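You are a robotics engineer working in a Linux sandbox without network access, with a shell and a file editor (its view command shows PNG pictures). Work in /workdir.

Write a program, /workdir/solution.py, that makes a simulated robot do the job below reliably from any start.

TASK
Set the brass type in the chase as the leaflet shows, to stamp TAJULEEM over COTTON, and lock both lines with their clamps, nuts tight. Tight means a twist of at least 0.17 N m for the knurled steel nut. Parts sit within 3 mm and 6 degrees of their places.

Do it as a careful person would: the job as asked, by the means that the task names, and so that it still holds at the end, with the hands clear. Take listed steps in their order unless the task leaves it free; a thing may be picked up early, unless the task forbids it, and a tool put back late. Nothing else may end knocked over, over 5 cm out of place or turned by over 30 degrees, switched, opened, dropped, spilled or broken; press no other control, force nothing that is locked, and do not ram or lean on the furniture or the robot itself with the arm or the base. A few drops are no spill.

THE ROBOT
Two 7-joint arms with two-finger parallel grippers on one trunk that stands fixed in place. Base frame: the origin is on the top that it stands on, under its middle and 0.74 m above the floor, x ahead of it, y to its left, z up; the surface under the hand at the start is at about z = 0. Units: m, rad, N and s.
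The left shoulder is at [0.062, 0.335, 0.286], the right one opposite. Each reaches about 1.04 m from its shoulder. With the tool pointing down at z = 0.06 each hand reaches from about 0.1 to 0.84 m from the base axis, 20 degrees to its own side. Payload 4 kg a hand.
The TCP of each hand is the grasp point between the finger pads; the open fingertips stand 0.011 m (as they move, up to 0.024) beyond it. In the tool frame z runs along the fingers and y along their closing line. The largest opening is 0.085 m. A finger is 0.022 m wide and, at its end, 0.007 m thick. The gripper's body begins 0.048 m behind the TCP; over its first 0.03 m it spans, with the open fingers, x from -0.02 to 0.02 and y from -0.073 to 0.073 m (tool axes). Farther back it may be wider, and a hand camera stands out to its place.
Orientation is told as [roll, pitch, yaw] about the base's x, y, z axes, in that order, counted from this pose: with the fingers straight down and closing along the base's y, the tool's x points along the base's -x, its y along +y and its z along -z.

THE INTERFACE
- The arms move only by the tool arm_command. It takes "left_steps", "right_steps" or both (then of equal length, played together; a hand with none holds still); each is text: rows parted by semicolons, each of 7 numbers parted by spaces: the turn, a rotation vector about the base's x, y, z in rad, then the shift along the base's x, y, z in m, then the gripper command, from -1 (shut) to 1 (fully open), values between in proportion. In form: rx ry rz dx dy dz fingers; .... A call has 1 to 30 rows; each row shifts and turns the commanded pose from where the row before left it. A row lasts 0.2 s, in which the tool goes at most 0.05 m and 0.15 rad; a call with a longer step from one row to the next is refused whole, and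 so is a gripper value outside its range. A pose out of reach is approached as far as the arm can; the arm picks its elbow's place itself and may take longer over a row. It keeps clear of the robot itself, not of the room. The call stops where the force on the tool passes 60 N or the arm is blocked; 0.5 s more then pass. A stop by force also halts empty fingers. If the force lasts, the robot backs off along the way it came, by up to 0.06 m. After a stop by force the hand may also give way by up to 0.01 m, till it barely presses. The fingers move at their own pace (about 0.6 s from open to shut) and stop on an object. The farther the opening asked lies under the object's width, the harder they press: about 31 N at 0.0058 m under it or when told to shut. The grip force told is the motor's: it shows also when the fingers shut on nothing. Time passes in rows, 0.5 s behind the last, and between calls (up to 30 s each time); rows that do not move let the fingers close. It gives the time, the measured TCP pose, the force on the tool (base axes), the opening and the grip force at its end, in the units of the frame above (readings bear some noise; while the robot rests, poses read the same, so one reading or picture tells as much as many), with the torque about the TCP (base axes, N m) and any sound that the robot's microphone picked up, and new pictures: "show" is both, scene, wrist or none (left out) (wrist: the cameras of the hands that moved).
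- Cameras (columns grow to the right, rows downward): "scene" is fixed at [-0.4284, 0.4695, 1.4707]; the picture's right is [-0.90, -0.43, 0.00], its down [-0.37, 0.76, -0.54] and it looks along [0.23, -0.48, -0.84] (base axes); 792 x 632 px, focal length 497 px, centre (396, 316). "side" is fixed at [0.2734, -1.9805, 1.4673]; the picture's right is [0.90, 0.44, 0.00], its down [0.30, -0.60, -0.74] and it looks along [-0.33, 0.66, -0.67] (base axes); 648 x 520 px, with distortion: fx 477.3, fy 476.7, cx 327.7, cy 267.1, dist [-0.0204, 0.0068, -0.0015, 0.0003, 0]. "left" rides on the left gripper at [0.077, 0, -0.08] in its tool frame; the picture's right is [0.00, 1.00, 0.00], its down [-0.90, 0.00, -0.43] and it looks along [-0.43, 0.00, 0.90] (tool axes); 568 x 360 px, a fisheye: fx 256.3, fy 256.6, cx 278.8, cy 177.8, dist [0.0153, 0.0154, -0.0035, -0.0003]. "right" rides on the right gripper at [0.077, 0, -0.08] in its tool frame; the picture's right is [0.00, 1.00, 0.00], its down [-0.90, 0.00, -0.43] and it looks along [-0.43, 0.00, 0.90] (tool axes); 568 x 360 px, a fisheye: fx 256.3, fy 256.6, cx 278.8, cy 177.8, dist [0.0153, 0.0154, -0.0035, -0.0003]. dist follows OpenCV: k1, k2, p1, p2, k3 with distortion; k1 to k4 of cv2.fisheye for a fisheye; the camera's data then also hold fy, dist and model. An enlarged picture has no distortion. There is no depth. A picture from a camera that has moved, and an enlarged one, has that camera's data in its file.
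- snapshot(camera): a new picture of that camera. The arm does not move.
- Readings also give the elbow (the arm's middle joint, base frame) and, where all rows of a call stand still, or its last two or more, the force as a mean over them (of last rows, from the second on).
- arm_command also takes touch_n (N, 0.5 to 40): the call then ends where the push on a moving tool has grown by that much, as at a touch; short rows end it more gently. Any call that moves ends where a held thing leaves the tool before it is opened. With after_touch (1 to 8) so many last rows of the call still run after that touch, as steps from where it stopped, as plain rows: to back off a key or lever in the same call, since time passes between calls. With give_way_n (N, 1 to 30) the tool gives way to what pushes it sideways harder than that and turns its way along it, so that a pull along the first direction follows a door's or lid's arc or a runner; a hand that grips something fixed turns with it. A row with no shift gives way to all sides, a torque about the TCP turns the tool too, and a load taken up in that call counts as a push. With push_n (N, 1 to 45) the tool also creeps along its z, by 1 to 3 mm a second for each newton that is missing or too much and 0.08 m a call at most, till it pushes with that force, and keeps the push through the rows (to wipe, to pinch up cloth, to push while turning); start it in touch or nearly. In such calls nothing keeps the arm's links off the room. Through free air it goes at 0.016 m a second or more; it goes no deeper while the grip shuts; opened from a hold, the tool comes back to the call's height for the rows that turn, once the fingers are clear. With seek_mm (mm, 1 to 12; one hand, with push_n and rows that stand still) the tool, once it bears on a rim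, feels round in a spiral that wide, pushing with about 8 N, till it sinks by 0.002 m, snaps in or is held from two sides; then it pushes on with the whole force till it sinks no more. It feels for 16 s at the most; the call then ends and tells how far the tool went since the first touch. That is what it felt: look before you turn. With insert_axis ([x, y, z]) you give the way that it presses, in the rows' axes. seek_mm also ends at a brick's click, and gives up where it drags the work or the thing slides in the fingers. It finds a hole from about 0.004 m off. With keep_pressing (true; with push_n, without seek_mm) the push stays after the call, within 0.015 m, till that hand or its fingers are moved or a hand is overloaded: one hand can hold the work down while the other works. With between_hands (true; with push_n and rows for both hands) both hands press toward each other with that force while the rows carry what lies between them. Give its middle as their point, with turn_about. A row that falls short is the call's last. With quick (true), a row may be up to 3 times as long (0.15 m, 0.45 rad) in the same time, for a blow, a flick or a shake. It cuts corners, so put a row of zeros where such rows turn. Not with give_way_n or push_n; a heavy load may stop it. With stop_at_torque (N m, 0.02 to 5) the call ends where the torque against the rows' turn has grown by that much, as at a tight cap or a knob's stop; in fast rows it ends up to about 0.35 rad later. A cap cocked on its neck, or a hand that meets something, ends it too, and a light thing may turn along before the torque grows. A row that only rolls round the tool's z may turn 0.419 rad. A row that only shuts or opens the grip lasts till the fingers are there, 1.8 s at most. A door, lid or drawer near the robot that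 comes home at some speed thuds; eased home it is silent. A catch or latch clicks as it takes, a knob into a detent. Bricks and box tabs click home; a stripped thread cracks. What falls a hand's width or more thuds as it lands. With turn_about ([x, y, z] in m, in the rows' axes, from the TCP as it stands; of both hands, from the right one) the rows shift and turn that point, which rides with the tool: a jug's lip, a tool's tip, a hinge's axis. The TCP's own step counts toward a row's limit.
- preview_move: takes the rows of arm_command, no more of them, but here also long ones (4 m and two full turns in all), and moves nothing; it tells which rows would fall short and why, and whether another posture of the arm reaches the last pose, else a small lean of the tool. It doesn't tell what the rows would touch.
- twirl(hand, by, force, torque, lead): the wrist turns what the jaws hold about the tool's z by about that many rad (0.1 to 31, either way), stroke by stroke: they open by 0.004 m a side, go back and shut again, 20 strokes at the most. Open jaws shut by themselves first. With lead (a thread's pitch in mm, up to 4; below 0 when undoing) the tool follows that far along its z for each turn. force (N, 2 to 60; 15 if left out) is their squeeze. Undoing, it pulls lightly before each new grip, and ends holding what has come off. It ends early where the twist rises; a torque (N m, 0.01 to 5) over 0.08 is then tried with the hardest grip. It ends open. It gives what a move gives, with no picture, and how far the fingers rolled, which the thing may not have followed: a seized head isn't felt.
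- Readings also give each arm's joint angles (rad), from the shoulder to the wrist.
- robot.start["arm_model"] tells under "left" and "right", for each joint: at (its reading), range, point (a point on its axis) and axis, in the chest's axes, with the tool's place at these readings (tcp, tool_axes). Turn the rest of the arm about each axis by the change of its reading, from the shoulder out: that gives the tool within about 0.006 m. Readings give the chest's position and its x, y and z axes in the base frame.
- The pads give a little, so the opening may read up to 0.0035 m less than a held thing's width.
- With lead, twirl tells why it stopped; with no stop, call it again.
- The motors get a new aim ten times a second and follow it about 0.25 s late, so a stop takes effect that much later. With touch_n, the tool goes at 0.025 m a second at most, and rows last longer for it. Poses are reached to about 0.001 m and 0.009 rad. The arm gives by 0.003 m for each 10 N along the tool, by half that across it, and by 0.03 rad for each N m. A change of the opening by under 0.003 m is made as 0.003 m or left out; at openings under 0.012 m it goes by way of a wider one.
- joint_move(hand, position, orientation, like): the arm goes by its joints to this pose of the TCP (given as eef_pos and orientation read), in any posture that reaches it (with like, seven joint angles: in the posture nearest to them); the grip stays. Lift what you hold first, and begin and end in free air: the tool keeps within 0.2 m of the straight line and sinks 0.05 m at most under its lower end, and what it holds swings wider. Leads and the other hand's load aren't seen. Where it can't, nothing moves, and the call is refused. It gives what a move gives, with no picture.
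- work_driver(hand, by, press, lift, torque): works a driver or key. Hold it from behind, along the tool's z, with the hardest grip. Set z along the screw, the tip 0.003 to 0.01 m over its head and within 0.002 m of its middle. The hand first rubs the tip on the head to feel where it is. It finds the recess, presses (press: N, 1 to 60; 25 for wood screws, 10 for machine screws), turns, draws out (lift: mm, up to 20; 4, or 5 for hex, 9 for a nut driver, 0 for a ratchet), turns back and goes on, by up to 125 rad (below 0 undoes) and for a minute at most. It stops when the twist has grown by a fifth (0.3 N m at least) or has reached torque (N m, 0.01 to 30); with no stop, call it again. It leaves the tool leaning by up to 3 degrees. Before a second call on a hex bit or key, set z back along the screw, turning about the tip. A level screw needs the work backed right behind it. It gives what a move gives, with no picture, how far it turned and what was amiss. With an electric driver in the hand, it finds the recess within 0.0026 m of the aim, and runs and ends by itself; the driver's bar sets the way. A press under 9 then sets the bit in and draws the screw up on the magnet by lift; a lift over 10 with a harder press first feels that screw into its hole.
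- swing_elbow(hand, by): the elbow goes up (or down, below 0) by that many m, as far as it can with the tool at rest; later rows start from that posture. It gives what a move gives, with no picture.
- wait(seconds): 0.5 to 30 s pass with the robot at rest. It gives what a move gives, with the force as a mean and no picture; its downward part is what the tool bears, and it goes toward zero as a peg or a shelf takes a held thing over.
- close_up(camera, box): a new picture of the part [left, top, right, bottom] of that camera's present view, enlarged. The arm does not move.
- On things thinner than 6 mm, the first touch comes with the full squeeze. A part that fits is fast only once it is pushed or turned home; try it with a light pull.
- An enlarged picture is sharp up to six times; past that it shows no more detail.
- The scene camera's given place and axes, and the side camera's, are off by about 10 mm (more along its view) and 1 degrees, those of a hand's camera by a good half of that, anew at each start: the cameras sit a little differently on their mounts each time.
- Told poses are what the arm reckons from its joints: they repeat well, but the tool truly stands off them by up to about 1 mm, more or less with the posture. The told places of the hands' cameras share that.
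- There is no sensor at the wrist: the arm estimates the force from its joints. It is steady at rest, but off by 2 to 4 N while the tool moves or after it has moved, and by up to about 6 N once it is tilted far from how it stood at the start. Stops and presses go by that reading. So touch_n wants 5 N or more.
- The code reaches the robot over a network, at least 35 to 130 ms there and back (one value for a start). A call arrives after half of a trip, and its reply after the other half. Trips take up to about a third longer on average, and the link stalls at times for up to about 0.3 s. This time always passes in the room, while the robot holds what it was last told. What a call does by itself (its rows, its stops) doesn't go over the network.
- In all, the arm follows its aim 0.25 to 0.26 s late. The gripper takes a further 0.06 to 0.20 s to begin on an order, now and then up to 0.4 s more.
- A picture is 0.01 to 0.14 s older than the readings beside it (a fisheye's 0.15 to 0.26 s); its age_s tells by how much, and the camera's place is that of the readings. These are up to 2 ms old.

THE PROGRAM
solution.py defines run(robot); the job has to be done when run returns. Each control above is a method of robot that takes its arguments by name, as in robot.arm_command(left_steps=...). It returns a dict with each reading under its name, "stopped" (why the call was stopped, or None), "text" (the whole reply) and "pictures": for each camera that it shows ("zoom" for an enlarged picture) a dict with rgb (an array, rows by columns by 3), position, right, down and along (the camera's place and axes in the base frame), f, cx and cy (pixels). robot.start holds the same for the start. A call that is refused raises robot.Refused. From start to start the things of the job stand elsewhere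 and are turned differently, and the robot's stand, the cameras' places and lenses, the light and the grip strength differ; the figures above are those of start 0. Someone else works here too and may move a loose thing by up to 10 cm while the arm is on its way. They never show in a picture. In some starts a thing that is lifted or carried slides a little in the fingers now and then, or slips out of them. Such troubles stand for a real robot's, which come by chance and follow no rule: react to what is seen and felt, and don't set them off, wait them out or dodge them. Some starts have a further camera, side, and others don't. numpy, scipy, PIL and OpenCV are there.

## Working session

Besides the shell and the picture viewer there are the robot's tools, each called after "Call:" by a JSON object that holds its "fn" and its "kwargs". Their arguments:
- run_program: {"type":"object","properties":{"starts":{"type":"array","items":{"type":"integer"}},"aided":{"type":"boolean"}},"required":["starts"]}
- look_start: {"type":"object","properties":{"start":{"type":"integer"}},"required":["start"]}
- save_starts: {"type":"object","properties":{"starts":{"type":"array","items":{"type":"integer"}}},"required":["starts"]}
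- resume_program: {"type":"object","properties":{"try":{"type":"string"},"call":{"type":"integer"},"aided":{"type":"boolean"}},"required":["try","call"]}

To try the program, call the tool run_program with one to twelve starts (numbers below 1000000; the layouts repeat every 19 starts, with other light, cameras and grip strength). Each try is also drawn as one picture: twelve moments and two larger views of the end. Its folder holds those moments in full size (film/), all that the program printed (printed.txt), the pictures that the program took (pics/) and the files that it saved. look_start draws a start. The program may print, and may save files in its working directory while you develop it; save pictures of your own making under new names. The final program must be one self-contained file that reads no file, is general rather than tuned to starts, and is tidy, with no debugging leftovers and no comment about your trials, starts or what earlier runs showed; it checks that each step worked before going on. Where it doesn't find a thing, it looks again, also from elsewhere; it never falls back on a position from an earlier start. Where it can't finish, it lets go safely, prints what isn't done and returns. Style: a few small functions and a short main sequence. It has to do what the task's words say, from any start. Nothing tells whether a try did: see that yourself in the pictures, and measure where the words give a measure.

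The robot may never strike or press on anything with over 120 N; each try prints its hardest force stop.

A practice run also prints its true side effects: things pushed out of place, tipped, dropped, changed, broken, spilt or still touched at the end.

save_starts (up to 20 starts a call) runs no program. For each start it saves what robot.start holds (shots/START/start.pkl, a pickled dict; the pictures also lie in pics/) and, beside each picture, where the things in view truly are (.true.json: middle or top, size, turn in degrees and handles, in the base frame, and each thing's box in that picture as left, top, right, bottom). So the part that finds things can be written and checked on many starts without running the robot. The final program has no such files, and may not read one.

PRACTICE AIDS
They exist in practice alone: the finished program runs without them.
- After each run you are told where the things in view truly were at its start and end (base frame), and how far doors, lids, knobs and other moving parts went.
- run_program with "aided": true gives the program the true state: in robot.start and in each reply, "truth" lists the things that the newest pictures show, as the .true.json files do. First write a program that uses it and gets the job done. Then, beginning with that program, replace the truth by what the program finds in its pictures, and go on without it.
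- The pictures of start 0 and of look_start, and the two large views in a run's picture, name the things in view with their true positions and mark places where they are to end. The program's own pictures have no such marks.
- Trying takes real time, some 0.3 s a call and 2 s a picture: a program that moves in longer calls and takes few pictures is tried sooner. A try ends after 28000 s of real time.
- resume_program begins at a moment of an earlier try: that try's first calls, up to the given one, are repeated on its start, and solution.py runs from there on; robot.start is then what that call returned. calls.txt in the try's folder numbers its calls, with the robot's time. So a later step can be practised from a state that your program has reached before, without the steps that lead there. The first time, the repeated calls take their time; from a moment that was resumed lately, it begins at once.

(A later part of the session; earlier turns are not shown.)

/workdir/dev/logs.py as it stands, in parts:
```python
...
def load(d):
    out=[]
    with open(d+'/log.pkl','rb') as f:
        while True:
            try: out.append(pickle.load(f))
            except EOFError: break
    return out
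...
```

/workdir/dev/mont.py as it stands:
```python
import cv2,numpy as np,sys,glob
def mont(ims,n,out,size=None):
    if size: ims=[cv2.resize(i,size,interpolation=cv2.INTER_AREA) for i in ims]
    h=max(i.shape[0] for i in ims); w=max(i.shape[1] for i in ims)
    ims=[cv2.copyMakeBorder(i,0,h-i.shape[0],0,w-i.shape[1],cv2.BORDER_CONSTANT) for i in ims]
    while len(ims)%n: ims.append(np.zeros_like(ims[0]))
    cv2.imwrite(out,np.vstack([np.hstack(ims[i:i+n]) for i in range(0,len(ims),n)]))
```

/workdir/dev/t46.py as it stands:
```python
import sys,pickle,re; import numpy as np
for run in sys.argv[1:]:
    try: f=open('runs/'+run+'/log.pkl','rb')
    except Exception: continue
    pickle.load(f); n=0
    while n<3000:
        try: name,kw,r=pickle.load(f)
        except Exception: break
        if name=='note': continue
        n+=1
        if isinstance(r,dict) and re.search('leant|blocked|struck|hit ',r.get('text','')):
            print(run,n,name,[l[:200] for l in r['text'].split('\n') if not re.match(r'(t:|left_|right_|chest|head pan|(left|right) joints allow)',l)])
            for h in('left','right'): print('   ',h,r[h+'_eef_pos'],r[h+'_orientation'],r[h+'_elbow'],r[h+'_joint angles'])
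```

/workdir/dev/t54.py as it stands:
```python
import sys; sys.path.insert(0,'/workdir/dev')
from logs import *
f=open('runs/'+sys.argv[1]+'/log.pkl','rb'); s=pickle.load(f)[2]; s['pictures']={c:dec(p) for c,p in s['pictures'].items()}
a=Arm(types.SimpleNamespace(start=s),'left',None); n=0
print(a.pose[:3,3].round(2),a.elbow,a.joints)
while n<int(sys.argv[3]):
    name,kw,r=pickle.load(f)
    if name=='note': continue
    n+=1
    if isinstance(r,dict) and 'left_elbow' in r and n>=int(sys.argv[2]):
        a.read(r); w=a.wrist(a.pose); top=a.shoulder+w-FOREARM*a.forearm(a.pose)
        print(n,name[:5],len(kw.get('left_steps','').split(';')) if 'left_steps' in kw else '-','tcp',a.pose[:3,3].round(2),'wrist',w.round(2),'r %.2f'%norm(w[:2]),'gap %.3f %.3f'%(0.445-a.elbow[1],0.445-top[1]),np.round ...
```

Call:
{"fn": "run_program", "kwargs": {"starts": [147,134,136,148]}}

```text
start 147: the program ran to its end; ended at 585 s after 290 calls; force stops 0; side effects: none; picture: runs/054_start147/film.png
truly, at the start (base frame, m): brass t letter middle [0.461, 0.099, 0.012], turned 22.0 degrees; brass a letter middle [0.374, 0.091, 0.012], turned 48.0 degrees; brass u letter middle [0.266, -0.133, 0.012], turned 5.0 degrees; brass l letter middle [0.063, 0.034, 0.021], turned -159.0 degrees; brass e letter middle [0.526, -0.13, 0.012], turned -18.0 degrees; brass e letter middle [0.634, 0.014, 0.02], turned 80.0 degrees; brass m letter middle [0.277, 0.103, 0.012], turned 10.0 degrees; blue wedge clamp middle [0.279, -0.266, 0.01], turned 152.0 degrees; blank spacer middle [0.228, 0.093, 0.01], turned -140.0 degrees; brass c letter middle [0.115, -0.142, 0.012], turned -112.0 degrees; brass o letter middle [0.52, 0.106, 0.012], turned -76.0 degrees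; brass t letter middle [0.043, -0.209, 0.012], turned 151.0 degrees; brass t letter middle [0.635, -0.251, 0.012], turned -27.0 degrees; brass o letter middle [0.217, -0.107, 0.012], turned -63.0 degrees; brass n letter middle [0.655, -0.101, 0.011], turned -167.0 degrees; blank spacer middle [0.357, -0.105, 0.01], turned 90.0 degrees
truly, at the end (base frame, m): brass t letter middle [0.461, 0.099, 0.012], turned 22.0 degrees; brass a letter middle [0.374, 0.091, 0.012], turned 48.0 degrees; brass j letter middle [0.008, 0.133, 0.012], turned -144.0 degrees; brass u letter middle [0.266, -0.133, 0.012], turned 5.0 degrees; brass l letter middle [0.063, 0.034, 0.021], turned -159.0 degrees; brass e letter middle [0.526, -0.13, 0.012], turned -18.0 degrees; brass e letter middle [0.634, 0.014, 0.02], turned 80.0 degrees; brass m letter middle [0.277, 0.103, 0.012], turned 10.0 degrees; blue wedge clamp middle [0.279, -0.266, 0.01], turned 152.0 degrees; blank spacer middle [0.228, 0.093, 0.01], turned -140.0 degrees; brass c letter middle [0.115, -0.142, 0.012], turned -112.0 degrees; brass o letter middle [0.52, 0.106, 0.012], turned -76.0 degrees; brass t letter middle [0.043, -0.209, 0.012], turned 151.0 degrees; brass t letter middle [0.635, -0.251, 0.012], turned -27.0 degrees; brass o letter middle [0.217, -0.107, 0.012], turned -63.0 degrees; brass n letter middle [0.655, -0.101, 0.011], turned -167.0 degrees

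swung 80 0.218 0.233 0.28
4 True [0.49 0.08 0.1 ] [ 0.4  0.7 -0.5  1.7  0.8  1.   1.9] calls 79 83 12 [0.58 0.33 0.66]
5 True [0.38 0.09 0.3 ] [ 0.2  0.4 -0.9  1.6  0.6  1.4  1.6] calls 89 91 7 [0.58 0.34 0.66]
6 True [ 0.31 -0.17  0.1 ] [ 0.8  1.1 -0.6  0.9  0.4  1.5  0.8] calls 97 100 8 [0.58 0.33 0.66]
swung 107 0.283 0.299 0.325
7 True [ 0.28 -0.21  0.3 ] [ 0.6  0.8 -1.1  1.   0.5  1.4  1.2] calls 106 110 10 [0.58 0.34 0.66]
8 True [ 0.51 -0.19  0.1 ] [ 0.7  1.1 -0.2  0.6 -0.1  1.4 -1.3] calls 113 116 9 [0.58 0.33 0.66]
9 True [ 0.39 -0.21  0.09] [ 1.1  0.8  0.   1.4  0.1  0.6 -1.3] calls 122 125 8 [0.58 0.33 0.66]
10 True [ 0.3  -0.01  0.1 ] [ 0.8  0.6 -0.5  1.8  0.7  1.  -1.2] calls 129 132 6 [0.58 0.34 0.66]
11 True [ 0.22 -0.23  0.1 ] [ 1.1  0.8  0.   1.4 -0.4  0.9 -0.9] calls 141 144 7 [0.58 0.33 0.66]
12 True [0.33 0.17 0.1 ] [ 0.5  0.6 -0.2  2.   0.2  1.  -1.3] calls 148 151 7 [0.58 0.34 0.66]
13 True [0.42 0.13 0.3 ] [ 0.3 -0.1 -0.   2.1 -0.5  0.6  2.6] calls 162 165 10 [0.58 0.33 0.66]
14 True [ 0.43 -0.13  0.09] [ 1.   1.1 -0.5  1.   1.   1.5  1. ] calls 171 174 9 [0.58 0.33 0.66]
swung 187 0.277 0.321 0.356
15 True [0.18 0.04 0.1 ] [ 0.5  1.  -0.9  1.7  0.4  1.3  2.5] calls 186 190 14 [0.58 0.33 0.66]
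16 True [ 0.33 -0.12  0.09] [ 0.9  0.6 -0.3  2.1  2.   0.4 -1.5] calls 196 199 8 [0.58 0.33 0.66]
swung 206 0.113 0.129 0.199
swung 208 0.103 0.164 0.199
swung 210 0.125 0.15 0.199
17 True [0.22 0.09 0.09] [ 0.1  0.6 -0.4  2.3 -0.6  0.6  1.8] calls 209 214 10 [0.58 0.33 0.66]
18 True [ 0.65 -0.09  0.3 ] [ 0.5  0.9 -0.3  0.6  0.2  1.4  0.4] calls 217 220 5 [0.58 0.34 0.66]
19 True [ 0.15 -0.19  0.09] [ 1.1  1.2 -0.7  0.8  0.3  1.7 -0. ] calls 226 229 6 [0.58 0.33 0.66]
swung 234 0.195 0.267 0.276
park eases 236 False
20 True [ 0.25 -0.09  0.1 ] [ 0.3  0.7 -0.8  2.3 -0.5 -0.2 -0.3] calls 233 238 27 [0.58 0.33 0.66]
21 True [ 0.43 -0.18  0.3 ] [ 0.8  0.6 -0.1  1.  -0.2  1.3 -2.3] calls 242 245 10 [0.58 0.33 0.66]
22 True [ 0.25 -0.07  0.1 ] [ 0.8  0.6 -0.5  1.8  0.4  0.8 -0.4] calls 250 252 6 [0.58 0.33 0.66]
23 True [0.54 0.05 0.1 ] [ 0.7  0.8  0.3  1.4 -0.2  1.  -1.5] calls 259 261 8 [0.58 0.33 0.66]
swung 266 0.341 0.363 0.384
24 True [ 0.3  -0.17  0.1 ] [ 0.7  1.  -0.5  1.2  0.2  1.2 -0.1] calls 265 269 8 [0.58 0.33 0.66]
25 True [ 0.24 -0.11  0.1 ] [ 1.2  0.8 -0.1  1.4  0.2  1.2 -1.7] calls 277 280 9 [0.58 0.33 0.66]
swung 287 0.321 0.331 0.365
26 True [ 0.53 -0.07  0.1 ] [ 0.7  1.  -0.4  1.1  0.7  1.2  0.9] calls 286 290 9 [0.58 0.33 0.66]

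start 134: the program ran to its end; ended at 588 s after 288 calls; force stops 0; side effects: none; picture: runs/054_start134/film.png
truly, at the start (base frame, m): brass t letter middle [0.263, -0.104, 0.012], turned -68.0 degrees; brass a letter middle [0.733, -0.13, 0.012], turned -79.0 degrees; brass j letter middle [0.192, 0.074, 0.012], turned 24.0 degrees; brass u letter middle [0.643, -0.029, 0.02], turned -76.0 degrees; brass l letter middle [0.388, -0.139, 0.012], turned 62.0 degrees; brass e letter middle [0.515, -0.116, 0.012], turned 152.0 degrees; brass e letter middle [0.535, -0.272, 0.012], turned 68.0 degrees; brass m letter middle [0.095, -0.101, 0.012], turned -169.0 degrees; blue wedge clamp middle [0.173, 0.181, 0.01], turned 109.0 degrees; blank spacer middle [0.275, -0.205, 0.01], turned 127.0 degrees; brass c letter middle [0.046, -0.137, 0.012], turned 147.0 degrees; brass o letter middle [0.438, -0.115, 0.012], turned 144.0 degrees; brass t letter middle [0.161, -0.097, 0.011], turned 6.0 degrees; brass t letter middle [0.249, 0.081, 0.012], turned -10.0 degrees; brass o letter middle [0.131, -0.189, 0.012], turned -163.0 degrees; brass n letter middle [0.669, 0.074, 0.012], turned 91.0 degrees
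truly, at the end (base frame, m): brass t letter middle [0.263, -0.104, 0.012], turned -68.0 degrees; brass a letter middle [0.733, -0.13, 0.012], turned -79.0 degrees; brass j letter middle [0.192, 0.074, 0.012], turned 24.0 degrees; brass u letter middle [0.643, -0.029, 0.02], turned -76.0 degrees; brass l letter middle [0.388, -0.139, 0.012], turned 62.0 degrees; brass e letter middle [0.515, -0.116, 0.012], turned 152.0 degrees; brass e letter middle [0.535, -0.272, 0.012], turned 68.0 degrees; brass m letter middle [0.095, -0.101, 0.012], turned -169.0 degrees; blue wedge clamp middle [0.173, 0.181, 0.01], turned 109.0 degrees; blank spacer middle [0.275, -0.205, 0.01], turned 127.0 degrees; brass c letter middle [0.046, -0.137, 0.012], turned 147.0 degrees; brass o letter middle [0.438, -0.115, 0.012], turned 144.0 degrees; brass t letter middle [0.161, -0.097, 0.011], turned 6.0 degrees; brass t letter middle [0.249, 0.081, 0.012], turned -10.0 degrees; brass o letter middle [0.131, -0.189, 0.012], turned -163.0 degrees; brass n letter middle [0.669, 0.074, 0.012], turned 91.0 degrees
 57 61 13 [0.58 0.34 0.66]
4 True [0.58 0.15 0.3 ] [ 0.4  0.5 -0.2  1.2  0.4  1.4  1.4] calls 66 69 8 [0.58 0.34 0.66]
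swung 75 0.197 0.291 0.303
5 True [0.44 0.04 0.1 ] [ 0.3  1.  -0.9  1.3  0.6  1.4  1.2] calls 74 78 11 [0.58 0.34 0.66]
swung 86 0.23 0.248 0.281
6 True [ 0.42 -0.26  0.1 ] [ 0.7  1.2 -0.7  0.7  0.4  1.3  2. ] calls 84 88 12 [0.58 0.34 0.66]
7 True [ 0.38 -0.13  0.1 ] [ 0.6  0.7 -0.2  1.9 -1.1  0.4 -1.5] calls 93 96 11 [0.58 0.34 0.66]
swung 104 0.22 0.25 0.27
8 True [ 0.59 -0.19  0.1 ] [ 0.7  1.1 -0.5  0.7  0.8  1.2  2.5] calls 102 106 14 [0.58 0.34 0.66]
9 True [0.71 0.06 0.1 ] [ 0.7  0.9  0.4  1.5  0.1  0.3 -1. ] calls 111 113 6 [0.58 0.34 0.66]
10 True [0.39 0.03 0.1 ] [ 0.4  0.9 -0.2  1.3 -0.2  1.4 -0. ] calls 117 121 7 [0.58 0.34 0.66]
11 True [ 0.52 -0.04  0.09] [ 0.4  1.   0.1  1.1 -0.7  1.4 -2.6] calls 128 131 13 [0.58 0.33 0.66]
swung 140 0.261 0.307 0.343
12 True [ 0.57 -0.25  0.1 ] [ 0.4  1.2 -0.8  0.9  0.4  0.8  2.3] calls 139 144 15 [0.58 0.33 0.66]
swung 153 0.307 0.359 0.381
13 True [ 0.34 -0.09  0.09] [ 0.6  1.1 -0.9  1.2  0.6  1.5  2.3] calls 152 156 14 [0.58 0.34 0.66]
14 True [ 0.39 -0.12  0.3 ] [ 0.6  0.5 -0.6  1.4  0.4  1.1  1.4] calls 164 166 7 [0.58 0.33 0.66]
15 True [ 0.06 -0.08  0.09] [ 0.8  0.8 -0.8  1.9  0.3  0.7 -0.6] calls 174 177 6 [0.58 0.34 0.66]
16 True [ 0.59 -0.11  0.09] [ 0.8  0.9 -0.2  1.4  1.   0.7 -0.6] calls 180 183 7 [0.58 0.34 0.66]
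swung 188 0.31 0.333 0.368
17 True [ 0.58 -0.12  0.1 ] [ 0.6  1.  -0.5  1.4  1.3  0.9  0.9] calls 187 191 10 [0.58 0.34 0.66]
18 True [ 0.35 -0.19  0.1 ] [ 0.9  0.9 -0.6  1.4  0.9  1.1  0.9] calls 199 202 8 [0.58 0.34 0.66]
19 True [ 0.11 -0.17  0.09] [ 0.9  0.9 -0.7  1.5  0.3  0.9 -0.3] calls 209 212 7 [0.58 0.34 0.66]
20 True [0.2  0.19 0.3 ] [ 0.3 -0.  -0.2  2.  -0.2  1.5  2.1] calls 229 232 9 [0.58 0.34 0.66]
21 True [ 0.44 -0.12  0.3 ] [ 0.7  0.7  0.   0.9 -0.3  1.6 -1.8] calls 236 239 9 [0.58 0.33 0.66]
22 True [0.4  0.   0.09] [ 0.8  0.6  0.   1.7 -0.   0.8 -2.8] calls 245 247 11 [0.58 0.34 0.66]
swung 254 0.137 0.16 0.197
23 True [0.66 0.11 0.3 ] [ 0.1  0.5 -0.5  1.4  0.8  0.8  2. ] calls 253 257 11 [0.58 0.34 0.66]
24 True [0.13 0.07 0.1 ] [ 0.8  0.4 -0.6  2.4  0.4  0.5 -2.7] calls 264 266 10 [0.58 0.34 0.66]
swung 274 0.274 0.318 0.351
25 True [ 0.57 -0.27  0.1 ] [ 0.4  1.2 -0.8  0.8  0.4  0.8  0.8] calls 273 277 10 [0.58 0.34 0.66]
swung 285 0.193 0.212 0.243
26 True [ 0.58 -0.04  0.3 ] [ 0.3  0.6 -0.5  1.1  0.3  1.2  2.4] calls 284 288 12 [0.58 0.34 0.66]

start 136: the program ran to its end; ended at 529 s after 208 calls; force stops 0; side effects: none; picture: runs/054_start136/film.png
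truly, at the start (base frame, m): brass t letter middle [0.257, -0.143, 0.012], turned -104.0 degrees; brass a letter middle [0.313, -0.288, 0.02], turned -105.0 degrees; brass j letter middle [0.447, 0.068, 0.012], turned -71.0 degrees; brass u letter middle [0.44, -0.148, 0.012], turned -36.0 degrees; brass l letter middle [0.234, 0.05, 0.012], turned -148.0 degrees; brass e letter middle [0.161, -0.314, 0.012], turned 116.0 degrees; brass e letter middle [0.411, -0.327, 0.007], turned -34.0 degrees; brass m letter middle [0.476, -0.002, 0.012], turned -180.0 degrees; blue wedge clamp middle [0.197, -0.238, 0.01], turned -21.0 degrees; blank spacer middle [0.252, 0.003, 0.01], turned 16.0 degrees; brass c letter middle [0.24, -0.091, 0.012], turned -171.0 degrees; brass o letter middle [0.093, -0.432, 0.012], turned 117.0 degrees; brass t letter middle [0.255, 0.145, 0.007], turned -32.0 degrees; brass t letter middle [0.306, -0.498, 0.012], turned 33.0 degrees; brass o letter middle [0.438, 0.164, 0.012], turned 128.0 degrees; brass n letter middle [0.422, -0.542, 0.012], turned -64.0 degrees
truly, at the end (base frame, m): brass t letter middle [0.257, -0.143, 0.012], turned -104.0 degrees; brass a letter middle [0.313, -0.288, 0.02], turned -105.0 degrees; brass j letter middle [0.447, 0.068, 0.012], turned -71.0 degrees; brass u letter middle [0.44, -0.148, 0.012], turned -36.0 degrees; brass l letter middle [0.234, 0.05, 0.012], turned -148.0 degrees; brass e letter middle [0.161, -0.314, 0.012], turned 116.0 degrees; brass e letter middle [0.411, -0.327, 0.007], turned -34.0 degrees; brass m letter middle [0.476, -0.002, 0.012], turned -180.0 degrees; blue wedge clamp middle [0.197, -0.238, 0.01], turned -21.0 degrees; blank spacer middle [0.252, 0.003, 0.01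], turned 16.0 degrees; brass c letter middle [0.24, -0.091, 0.012], turned -171.0 degrees; brass o letter middle [0.093, -0.432, 0.012], turned 117.0 degrees; brass t letter middle [0.255, 0.145, 0.007], turned -32.0 degrees; brass t letter middle [0.306, -0.498, 0.012], turned 33.0 degrees; brass o letter middle [0.438, 0.164, 0.012], turned 128.0 degrees; brass n letter middle [0.422, -0.542, 0.012], turned -64.0 degrees
  0.4  0.9 -2.8] calls 49 51 11 [0.58 0.33 0.66]
swung 56 0.134 0.154 0.22
swung 58 0.109 0.153 0.219
swung 60 0.115 0.169 0.219
5 True [0.3  0.23 0.1 ] [-0.1  0.7 -0.6  1.9  0.2  1.2  0.9] calls 59 63 8 [0.58 0.33 0.66]
6 True [ 0.17 -0.01  0.09] [ 0.9  0.7 -0.5  1.8  0.2  1.  -2.4] calls 66 68 11 [0.58 0.33 0.66]
swung 74 0.246 0.278 0.315
7 True [ 0.43 -0.26  0.09] [ 0.5  1.3 -0.9  0.8  0.2  1.2  2.4] calls 72 76 14 [0.58 0.33 0.66]
8 True [ 0.39 -0.25  0.3 ] [ 0.6  1.  -0.8  0.6  0.1  1.5  2.6] calls 80 83 13 [0.58 0.33 0.66]
9 True [ 0.13 -0.18  0.09] [ 1.2  0.9 -0.7  1.6  0.9  1.1  1. ] calls 90 92 7 [0.58 0.33 0.66]
10 True [0.46 0.06 0.3 ] [ 0.1  0.3 -0.2  1.7 -0.6  1.1 -0.5] calls 94 96 6 [0.58 0.34 0.66]
11 True [0.41 0.29 0.3 ] [ 0.4  0.3  0.2  1.6  0.1  1.5 -2. ] calls 100 102 8 [0.58 0.34 0.66]
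12 True [ 0.38 -0.04  0.3 ] [ 0.7  0.7 -0.4  0.9  0.2  1.8  0.6] calls 104 106 5 [0.58 0.33 0.66]
swung 112 0.288 0.325 0.344
13 True [0.17 0.23 0.1 ] [ 0.5  0.8 -1.1  2.3  0.7  1.2  1.9] calls 111 115 14 [0.58 0.34 0.66]
swung 119 0.209 0.209 0.255
14 True [0.41 0.29 0.09] [ 0.2  0.8 -0.2  1.7  0.4  1.3  0.9] calls 118 122 8 [0.58 0.34 0.66]
swung 132 0.281 0.324 0.349
15 True [ 0.32 -0.09  0.1 ] [ 0.4  0.9 -1.1  2.2  1.9  0.9 -0.8] calls 131 135 10 [0.58 0.34 0.66]
16 True [ 0.41 -0.26  0.09] [ 1.1  1.  -0.3  1.1  1.   1.1 -2.3] calls 136 139 10 [0.58 0.34 0.66]
swung 142 0.123 0.124 0.167
swung 144 0.116 0.116 0.167
swung 146 0.1 0.134 0.166
17 True [0.45 0.25 0.09] [-0.2  0.5 -0.3  2.2 -0.3  0.3  2.3] calls 147 149 9 [0.58 0.34 0.66]
18 True [0.34 0.28 0.3 ] [ 0.2 -0.3 -0.   2.1  0.1  1.   1.3] calls 153 155 6 [0.58 0.34 0.66]
19 True [ 0.07 -0.11  0.1 ] [ 1.1  0.9 -0.9  1.5  0.6  1.3 -0.4] calls 159 161 6 [0.58 0.33 0.66]
20 True [0.39 0.08 0.3 ] [ 0.4  0.2 -0.5  1.8  0.4  1.1  1.1] calls 164 166 5 [0.58 0.34 0.66]
21 True [ 0.35 -0.29  0.1 ] [ 1.   1.1 -0.8  0.9  1.   1.3  2. ] calls 170 173 11 [0.58 0.33 0.66]
22 True [0.5  0.22 0.1 ] [ 0.4  0.7 -0.1  1.7  0.4  1.  -0.7] calls 174 176 5 [0.58 0.33 0.66]
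23 True [ 0.19 -0.1   0.09] [ 0.9  0.8 -0.2  1.5 -0.4  1.1 -2.4] calls 179 182 12 [0.58 0.33 0.66]
24 True [ 0.41 -0.26  0.1 ] [ 0.8  1.1 -0.4  0.8  0.1  1.2  0.1] calls 185 188 6 [0.58 0.34 0.66]
25 True [ 0.44 -0.37  0.1 ] [ 0.9  1.1 -0.1  0.9 -0.4  0.7 -2.4] calls 191 194 12 [0.58 0.33 0.66]
swung 202 0.154 0.169 0.219
swung 205 0.141 0.158 0.212
26 True [ 0.42 -0.05  0.1 ] [ 0.3  0.7 -0.3  2.  -1.   0.4 -2.8] calls 198 208 24 [0.58 0.34 0.66]

start 148: the program ran to its end; ended at 613 s after 308 calls; force stops 0; side effects: none; picture: runs/054_start148/film.png
truly, at the start (base frame, m): brass t letter middle [0.745, -0.163, 0.012], turned 25.0 degrees; brass a letter middle [0.446, -0.256, 0.012], turned -84.0 degrees; brass j letter middle [0.173, -0.072, 0.023], turned 178.0 degrees; brass u letter middle [0.633, -0.147, 0.012], turned 26.0 degrees; brass l letter middle [0.331, -0.199, 0.012], turned 0.0 degrees; brass e letter middle [0.653, -0.106, 0.012], turned -17.0 degrees; brass e letter middle [0.723, 0.149, 0.012], turned -64.0 degrees; brass m letter middle [0.289, 0.102, 0.012], turned 74.0 degrees; blue wedge clamp middle [0.19, -0.139, 0.01], turned -71.0 degrees; blank spacer middle [0.248, -0.164, 0.01], turned 132.0 degrees; brass c letter middle [0.112, -0.069, 0.022], turned 155.0 degrees; brass o letter middle [0.467, -0.076, 0.012], turned -10.0 degrees; brass t letter middle [0.38, -0.106, 0.012], turned 24.0 degrees; brass t letter middle [0.407, -0.161, 0.012], turned -13.0 degrees; brass o letter middle [0.547, -0.097, 0.012], turned 60.0 degrees; brass n letter middle [0.46, 0.113, 0.012], turned -60.0 degrees
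truly, at the end (base frame, m): brass t letter middle [0.745, -0.163, 0.012], turned 25.0 degrees; brass a letter middle [0.446, -0.256, 0.012], turned -84.0 degrees; brass j letter middle [0.173, -0.072, 0.023], turned 178.0 degrees; brass u letter middle [0.633, -0.147, 0.012], turned 26.0 degrees; brass l letter middle [0.331, -0.199, 0.012], turned 0.0 degrees; brass e letter middle [0.653, -0.106, 0.012], turned -17.0 degrees; brass e letter middle [0.723, 0.149, 0.012], turned -64.0 degrees; brass m letter middle [0.289, 0.102, 0.012], turned 74.0 degrees; blue wedge clamp middle [0.19, -0.139, 0.01], turned -71.0 degrees; blank spacer middle [0.248, -0.164, 0.01], turned 132.0 degrees; brass c letter middle [0.112, -0.069, 0.022], turned 155.0 degrees; brass o letter middle [0.467, -0.076, 0.012], turned -10.0 degrees; brass t letter middle [0.38, -0.106, 0.012], turned 24.0 degrees; brass t letter middle [0.407, -0.161, 0.012], turned -13.0 degrees; brass o letter middle [0.547, -0.097, 0.012], turned 60.0 degrees; brass n letter middle [0.46, 0.113, 0.012], turned -60.0 degrees
[ 0.5  0.8 -0.1  1.5  1.   0.4  0.7] calls 70 74 10 [0.58 0.34 0.66]
5 True [ 0.29 -0.01  0.1 ] [ 1.1  0.6 -0.1  1.8  0.4  0.9 -1.8] calls 84 86 8 [0.58 0.33 0.66]
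6 True [0.35 0.2  0.3 ] [ 0.4  0.4 -0.5  1.7  0.5  1.7  2.6] calls 98 100 10 [0.58 0.34 0.66]
7 True [ 0.32 -0.05  0.3 ] [ 0.7  0.4 -0.9  1.7  0.9  1.3  2.5] calls 120 122 10 [0.58 0.34 0.66]
swung 129 0.225 0.241 0.276
8 True [0.24 0.02 0.1 ] [ 0.5  0.6 -0.5  1.9  0.   0.8  0.1] calls 128 132 8 [0.58 0.34 0.66]
9 True [0.46 0.02 0.1 ] [ 0.7  1.1  0.2  0.8 -0.1  1.8 -1.3] calls 138 141 8 [0.58 0.34 0.66]
10 True [ 0.63 -0.16  0.1 ] [ 0.7  0.9  0.   1.3 -0.2  0.3 -2.1] calls 145 148 11 [0.58 0.34 0.66]
swung 156 0.143 0.279 0.294
11 True [0.16 0.04 0.09] [ 0.1  1.  -1.1  2.   0.5  0.9  0.8] calls 155 159 11 [0.58 0.34 0.66]
swung 165 0.185 0.204 0.238
12 True [ 0.66 -0.19  0.09] [ 0.4  1.3 -0.5  0.6 -0.   1.   1.1] calls 163 168 10 [0.58 0.34 0.66]
swung 180 0.322 0.354 0.362
13 True [ 0.4  -0.07  0.09] [ 0.8  0.8 -0.6  1.9  1.4  1.   2. ] calls 179 183 14 [0.58 0.34 0.66]
14 True [0.59 0.18 0.3 ] [ 0.1  0.3  0.1  1.7 -0.6  0.8 -1.2] calls 188 191 8 [0.58 0.34 0.66]
15 True [0.3  0.1  0.09] [ 0.8  0.6 -0.1  2.   0.3  0.9 -2.4] calls 196 199 11 [0.58 0.34 0.66]
16 True [0.27 0.02 0.1 ] [ 1.2  0.7 -0.2  1.8  0.7  1.1 -2.9] calls 204 207 13 [0.58 0.34 0.66]
swung 216 0.146 0.197 0.229
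17 True [0.44 0.06 0.09] [ 0.2  0.6 -0.6  2.   0.8  0.4  1.9] calls 215 219 14 [0.58 0.34 0.66]
swung 228 0.195 0.234 0.276
18 True [0.36 0.04 0.09] [ 0.3  0.8 -0.6  1.7  0.2  1.   1.7] calls 227 231 11 [0.58 0.34 0.66]
swung 240 0.14 0.237 0.271
19 True [0.39 0.04 0.1 ] [ 0.1  1.  -1.   1.5  0.5  1.2  0.6] calls 239 243 10 [0.58 0.34 0.66]
swung 251 0.221 0.235 0.282
20 True [ 0.35 -0.05  0.1 ] [ 0.4  0.7 -0.5  1.7  0.   0.8  1.3] calls 250 254 9 [0.58 0.34 0.66]
swung 259 0.354 0.397 0.415
21 True [ 0.28 -0.15  0.09] [ 0.7  1.2 -1.1  1.1  0.8  1.6  0.9] calls 258 262 12 [0.58 0.34 0.66]
22 True [ 0.54 -0.14  0.1 ] [ 1.   1.2 -0.1  0.7  0.7  1.5 -0.7] calls 264 267 6 [0.58 0.34 0.66]
23 True [ 0.42 -0.01  0.1 ] [ 0.8  1.1  0.1  0.8 -0.1  1.8 -1.9] calls 271 274 11 [0.58 0.34 0.66]
swung 282 0.114 0.145 0.167
24 True [0.48 0.05 0.3 ] [ 0.1  0.7 -0.3  1.1 -0.4  1.6  2.2] calls 283 287 10 [0.58 0.34 0.66]
25 True [ 0.48 -0.29  0.09] [ 1.   1.1 -0.   0.9  0.1  0.9 -1.7] calls 292 295 9 [0.58 0.34 0.66]
swung 305 0.22 0.234 0.28
26 True [0.21 0.18 0.1 ] [ 0.4  0.7 -0.5  2.   0.2  1.1  1. ] calls 304 308 8 [0.58 0.34 0.66]
```

```bash
cd /workdir; python3 dev/t46.py $(cd runs; ls -d 054*); python3 dev/t47.py $(cd runs; ls -d 054*); grep -E 'elbow stop|eases|trouble|False' runs/054*/printed.txt | cut -c1-170; python3 dev/t54.py 054_start147 232 239; python3 - <<'E'
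import sys,glob; sys.path.insert(0,'/workdir/dev')
from logs import *
n=0
for name,kw,r in load('runs/054_start147')[1:]:
    if name=='note': continue
    n+=1
    if 235<=n<=238: print(n,[l[:200] for l in r['text'].split('\n') if not l.startswith(('left_','right_','chest','t:'))],r['left_joint angles'])
E
```

```text
054_start134 end shoulder [0.061 0.335 0.286] mid [0.37  0.005] min gap 0.102 n<.08: 0 at 170 swing -0.04 yaw -0.0 [0.36 0.13 0.4 ]
054_start136 acr shoulder [0.062 0.335 0.286] mid [ 0.355 -0.118] min gap 0.100 n<.08: 0 at 145 swing 0.22 yaw -0.4 [0.45 0.25 0.09]
054_start147 end shoulder [0.063 0.334 0.286] mid [0.368 0.006] min gap 0.103 n<.08: 0 at 207 swing 0.35 yaw -0.4 [0.22 0.09 0.09]
054_start148 end shoulder [0.06  0.335 0.286] mid [0.37  0.005] min gap 0.100 n<.08: 0 at 114 swing -0.04 yaw -0.1 [0.42 0.1  0.44]
851 79 [-0.49 -0.41 -0.3  -0.17 -0.07  0.03  0.17] [-0.089 -0.085 -0.038 -0.013  0.098  0.173  0.27 ]
swing [-1.59 -0.15 -0.02  0.02  0.34  0.65  0.85]
runs/054_start136/printed.txt:park eases 45 True
runs/054_start147/printed.txt:park eases 236 False
[0.46 0.03 0.25] [0.2299 0.2231 0.655 ] [0.588, 0.501, -0.094, 1.374, 0.047, 1.271, 2.457]
232 arm_c 6 tcp [0.35 0.02 0.26] wrist [ 0.22 -0.19  0.24] r 0.29 gap 0.119 0.130 [ 0.28  0.09 -0.42]
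233 arm_c 7 tcp [ 0.25 -0.09  0.1 ] wrist [ 0.19 -0.25  0.07] r 0.31 gap 0.194 0.275 [ 0.34  0.67 -0.78]
234 swing - tcp [ 0.25 -0.09  0.1 ] wrist [ 0.19 -0.25  0.07] r 0.31 gap 0.265 0.275 [ 0.83  0.52 -0.09]
235 arm_c 2 tcp [ 0.27 -0.07  0.18] wrist [ 0.2  -0.26  0.17] r 0.33 gap 0.279 0.210 [1.58 0.39 0.89]
236 arm_c 7 tcp [ 0.3  -0.03  0.35] wrist [ 0.24 -0.31  0.37] r 0.39 gap 0.463 0.175 [1.72 0.97 2.12]
237 arm_c 5 tcp [ 0.31 -0.03  0.35] wrist [ 0.24 -0.31  0.37] r 0.40 gap 0.463 0.177 [1.72 0.97 2.11]
238 joint - tcp [0.58 0.33 0.66] wrist [0.3  0.   0.59] r 0.30 gap 0.110 0.110 [-0.    0.09  0.02]
239 arm_c 5 tcp [0.53 0.16 0.54] wrist [ 0.31 -0.14  0.52] r 0.34 gap 0.124 0.130 [ 0.3   0.12 -0.14]
235 ["left joints allow a turn about the tool's z of: [6.283, 0.0]"] [1.578, 0.387, 0.888, 2.138, 2.032, -0.716, -3.047]
236 ['left hand out of reach, approached as far as the arm can: row 5 (row 5: joint 6, 7 at its end (1 is at the shoulder); short by 0.021 m and 0.035 rad)', "left joints allow a turn about the tool's z of: [6.283, 0.0]"] [1.723, 0.969, 2.122, 1.543, 2.047, -2.047, -3.061]
237 ['left hand out of reach, approached as far as the arm can: row 1 (row 1: joint 6, 7 at its end (1 is at the shoulder); short by 0.037 m and 0.0 rad)', "left joints allow a turn about the tool's z of: [6.283, 0.0]"] [1.716, 0.967, 2.112, 1.538, 2.044, -2.046, -3.058]
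238 [] [-0.002, 0.093, 0.023, 0.901, -0.019, 1.354, 0.021]
```

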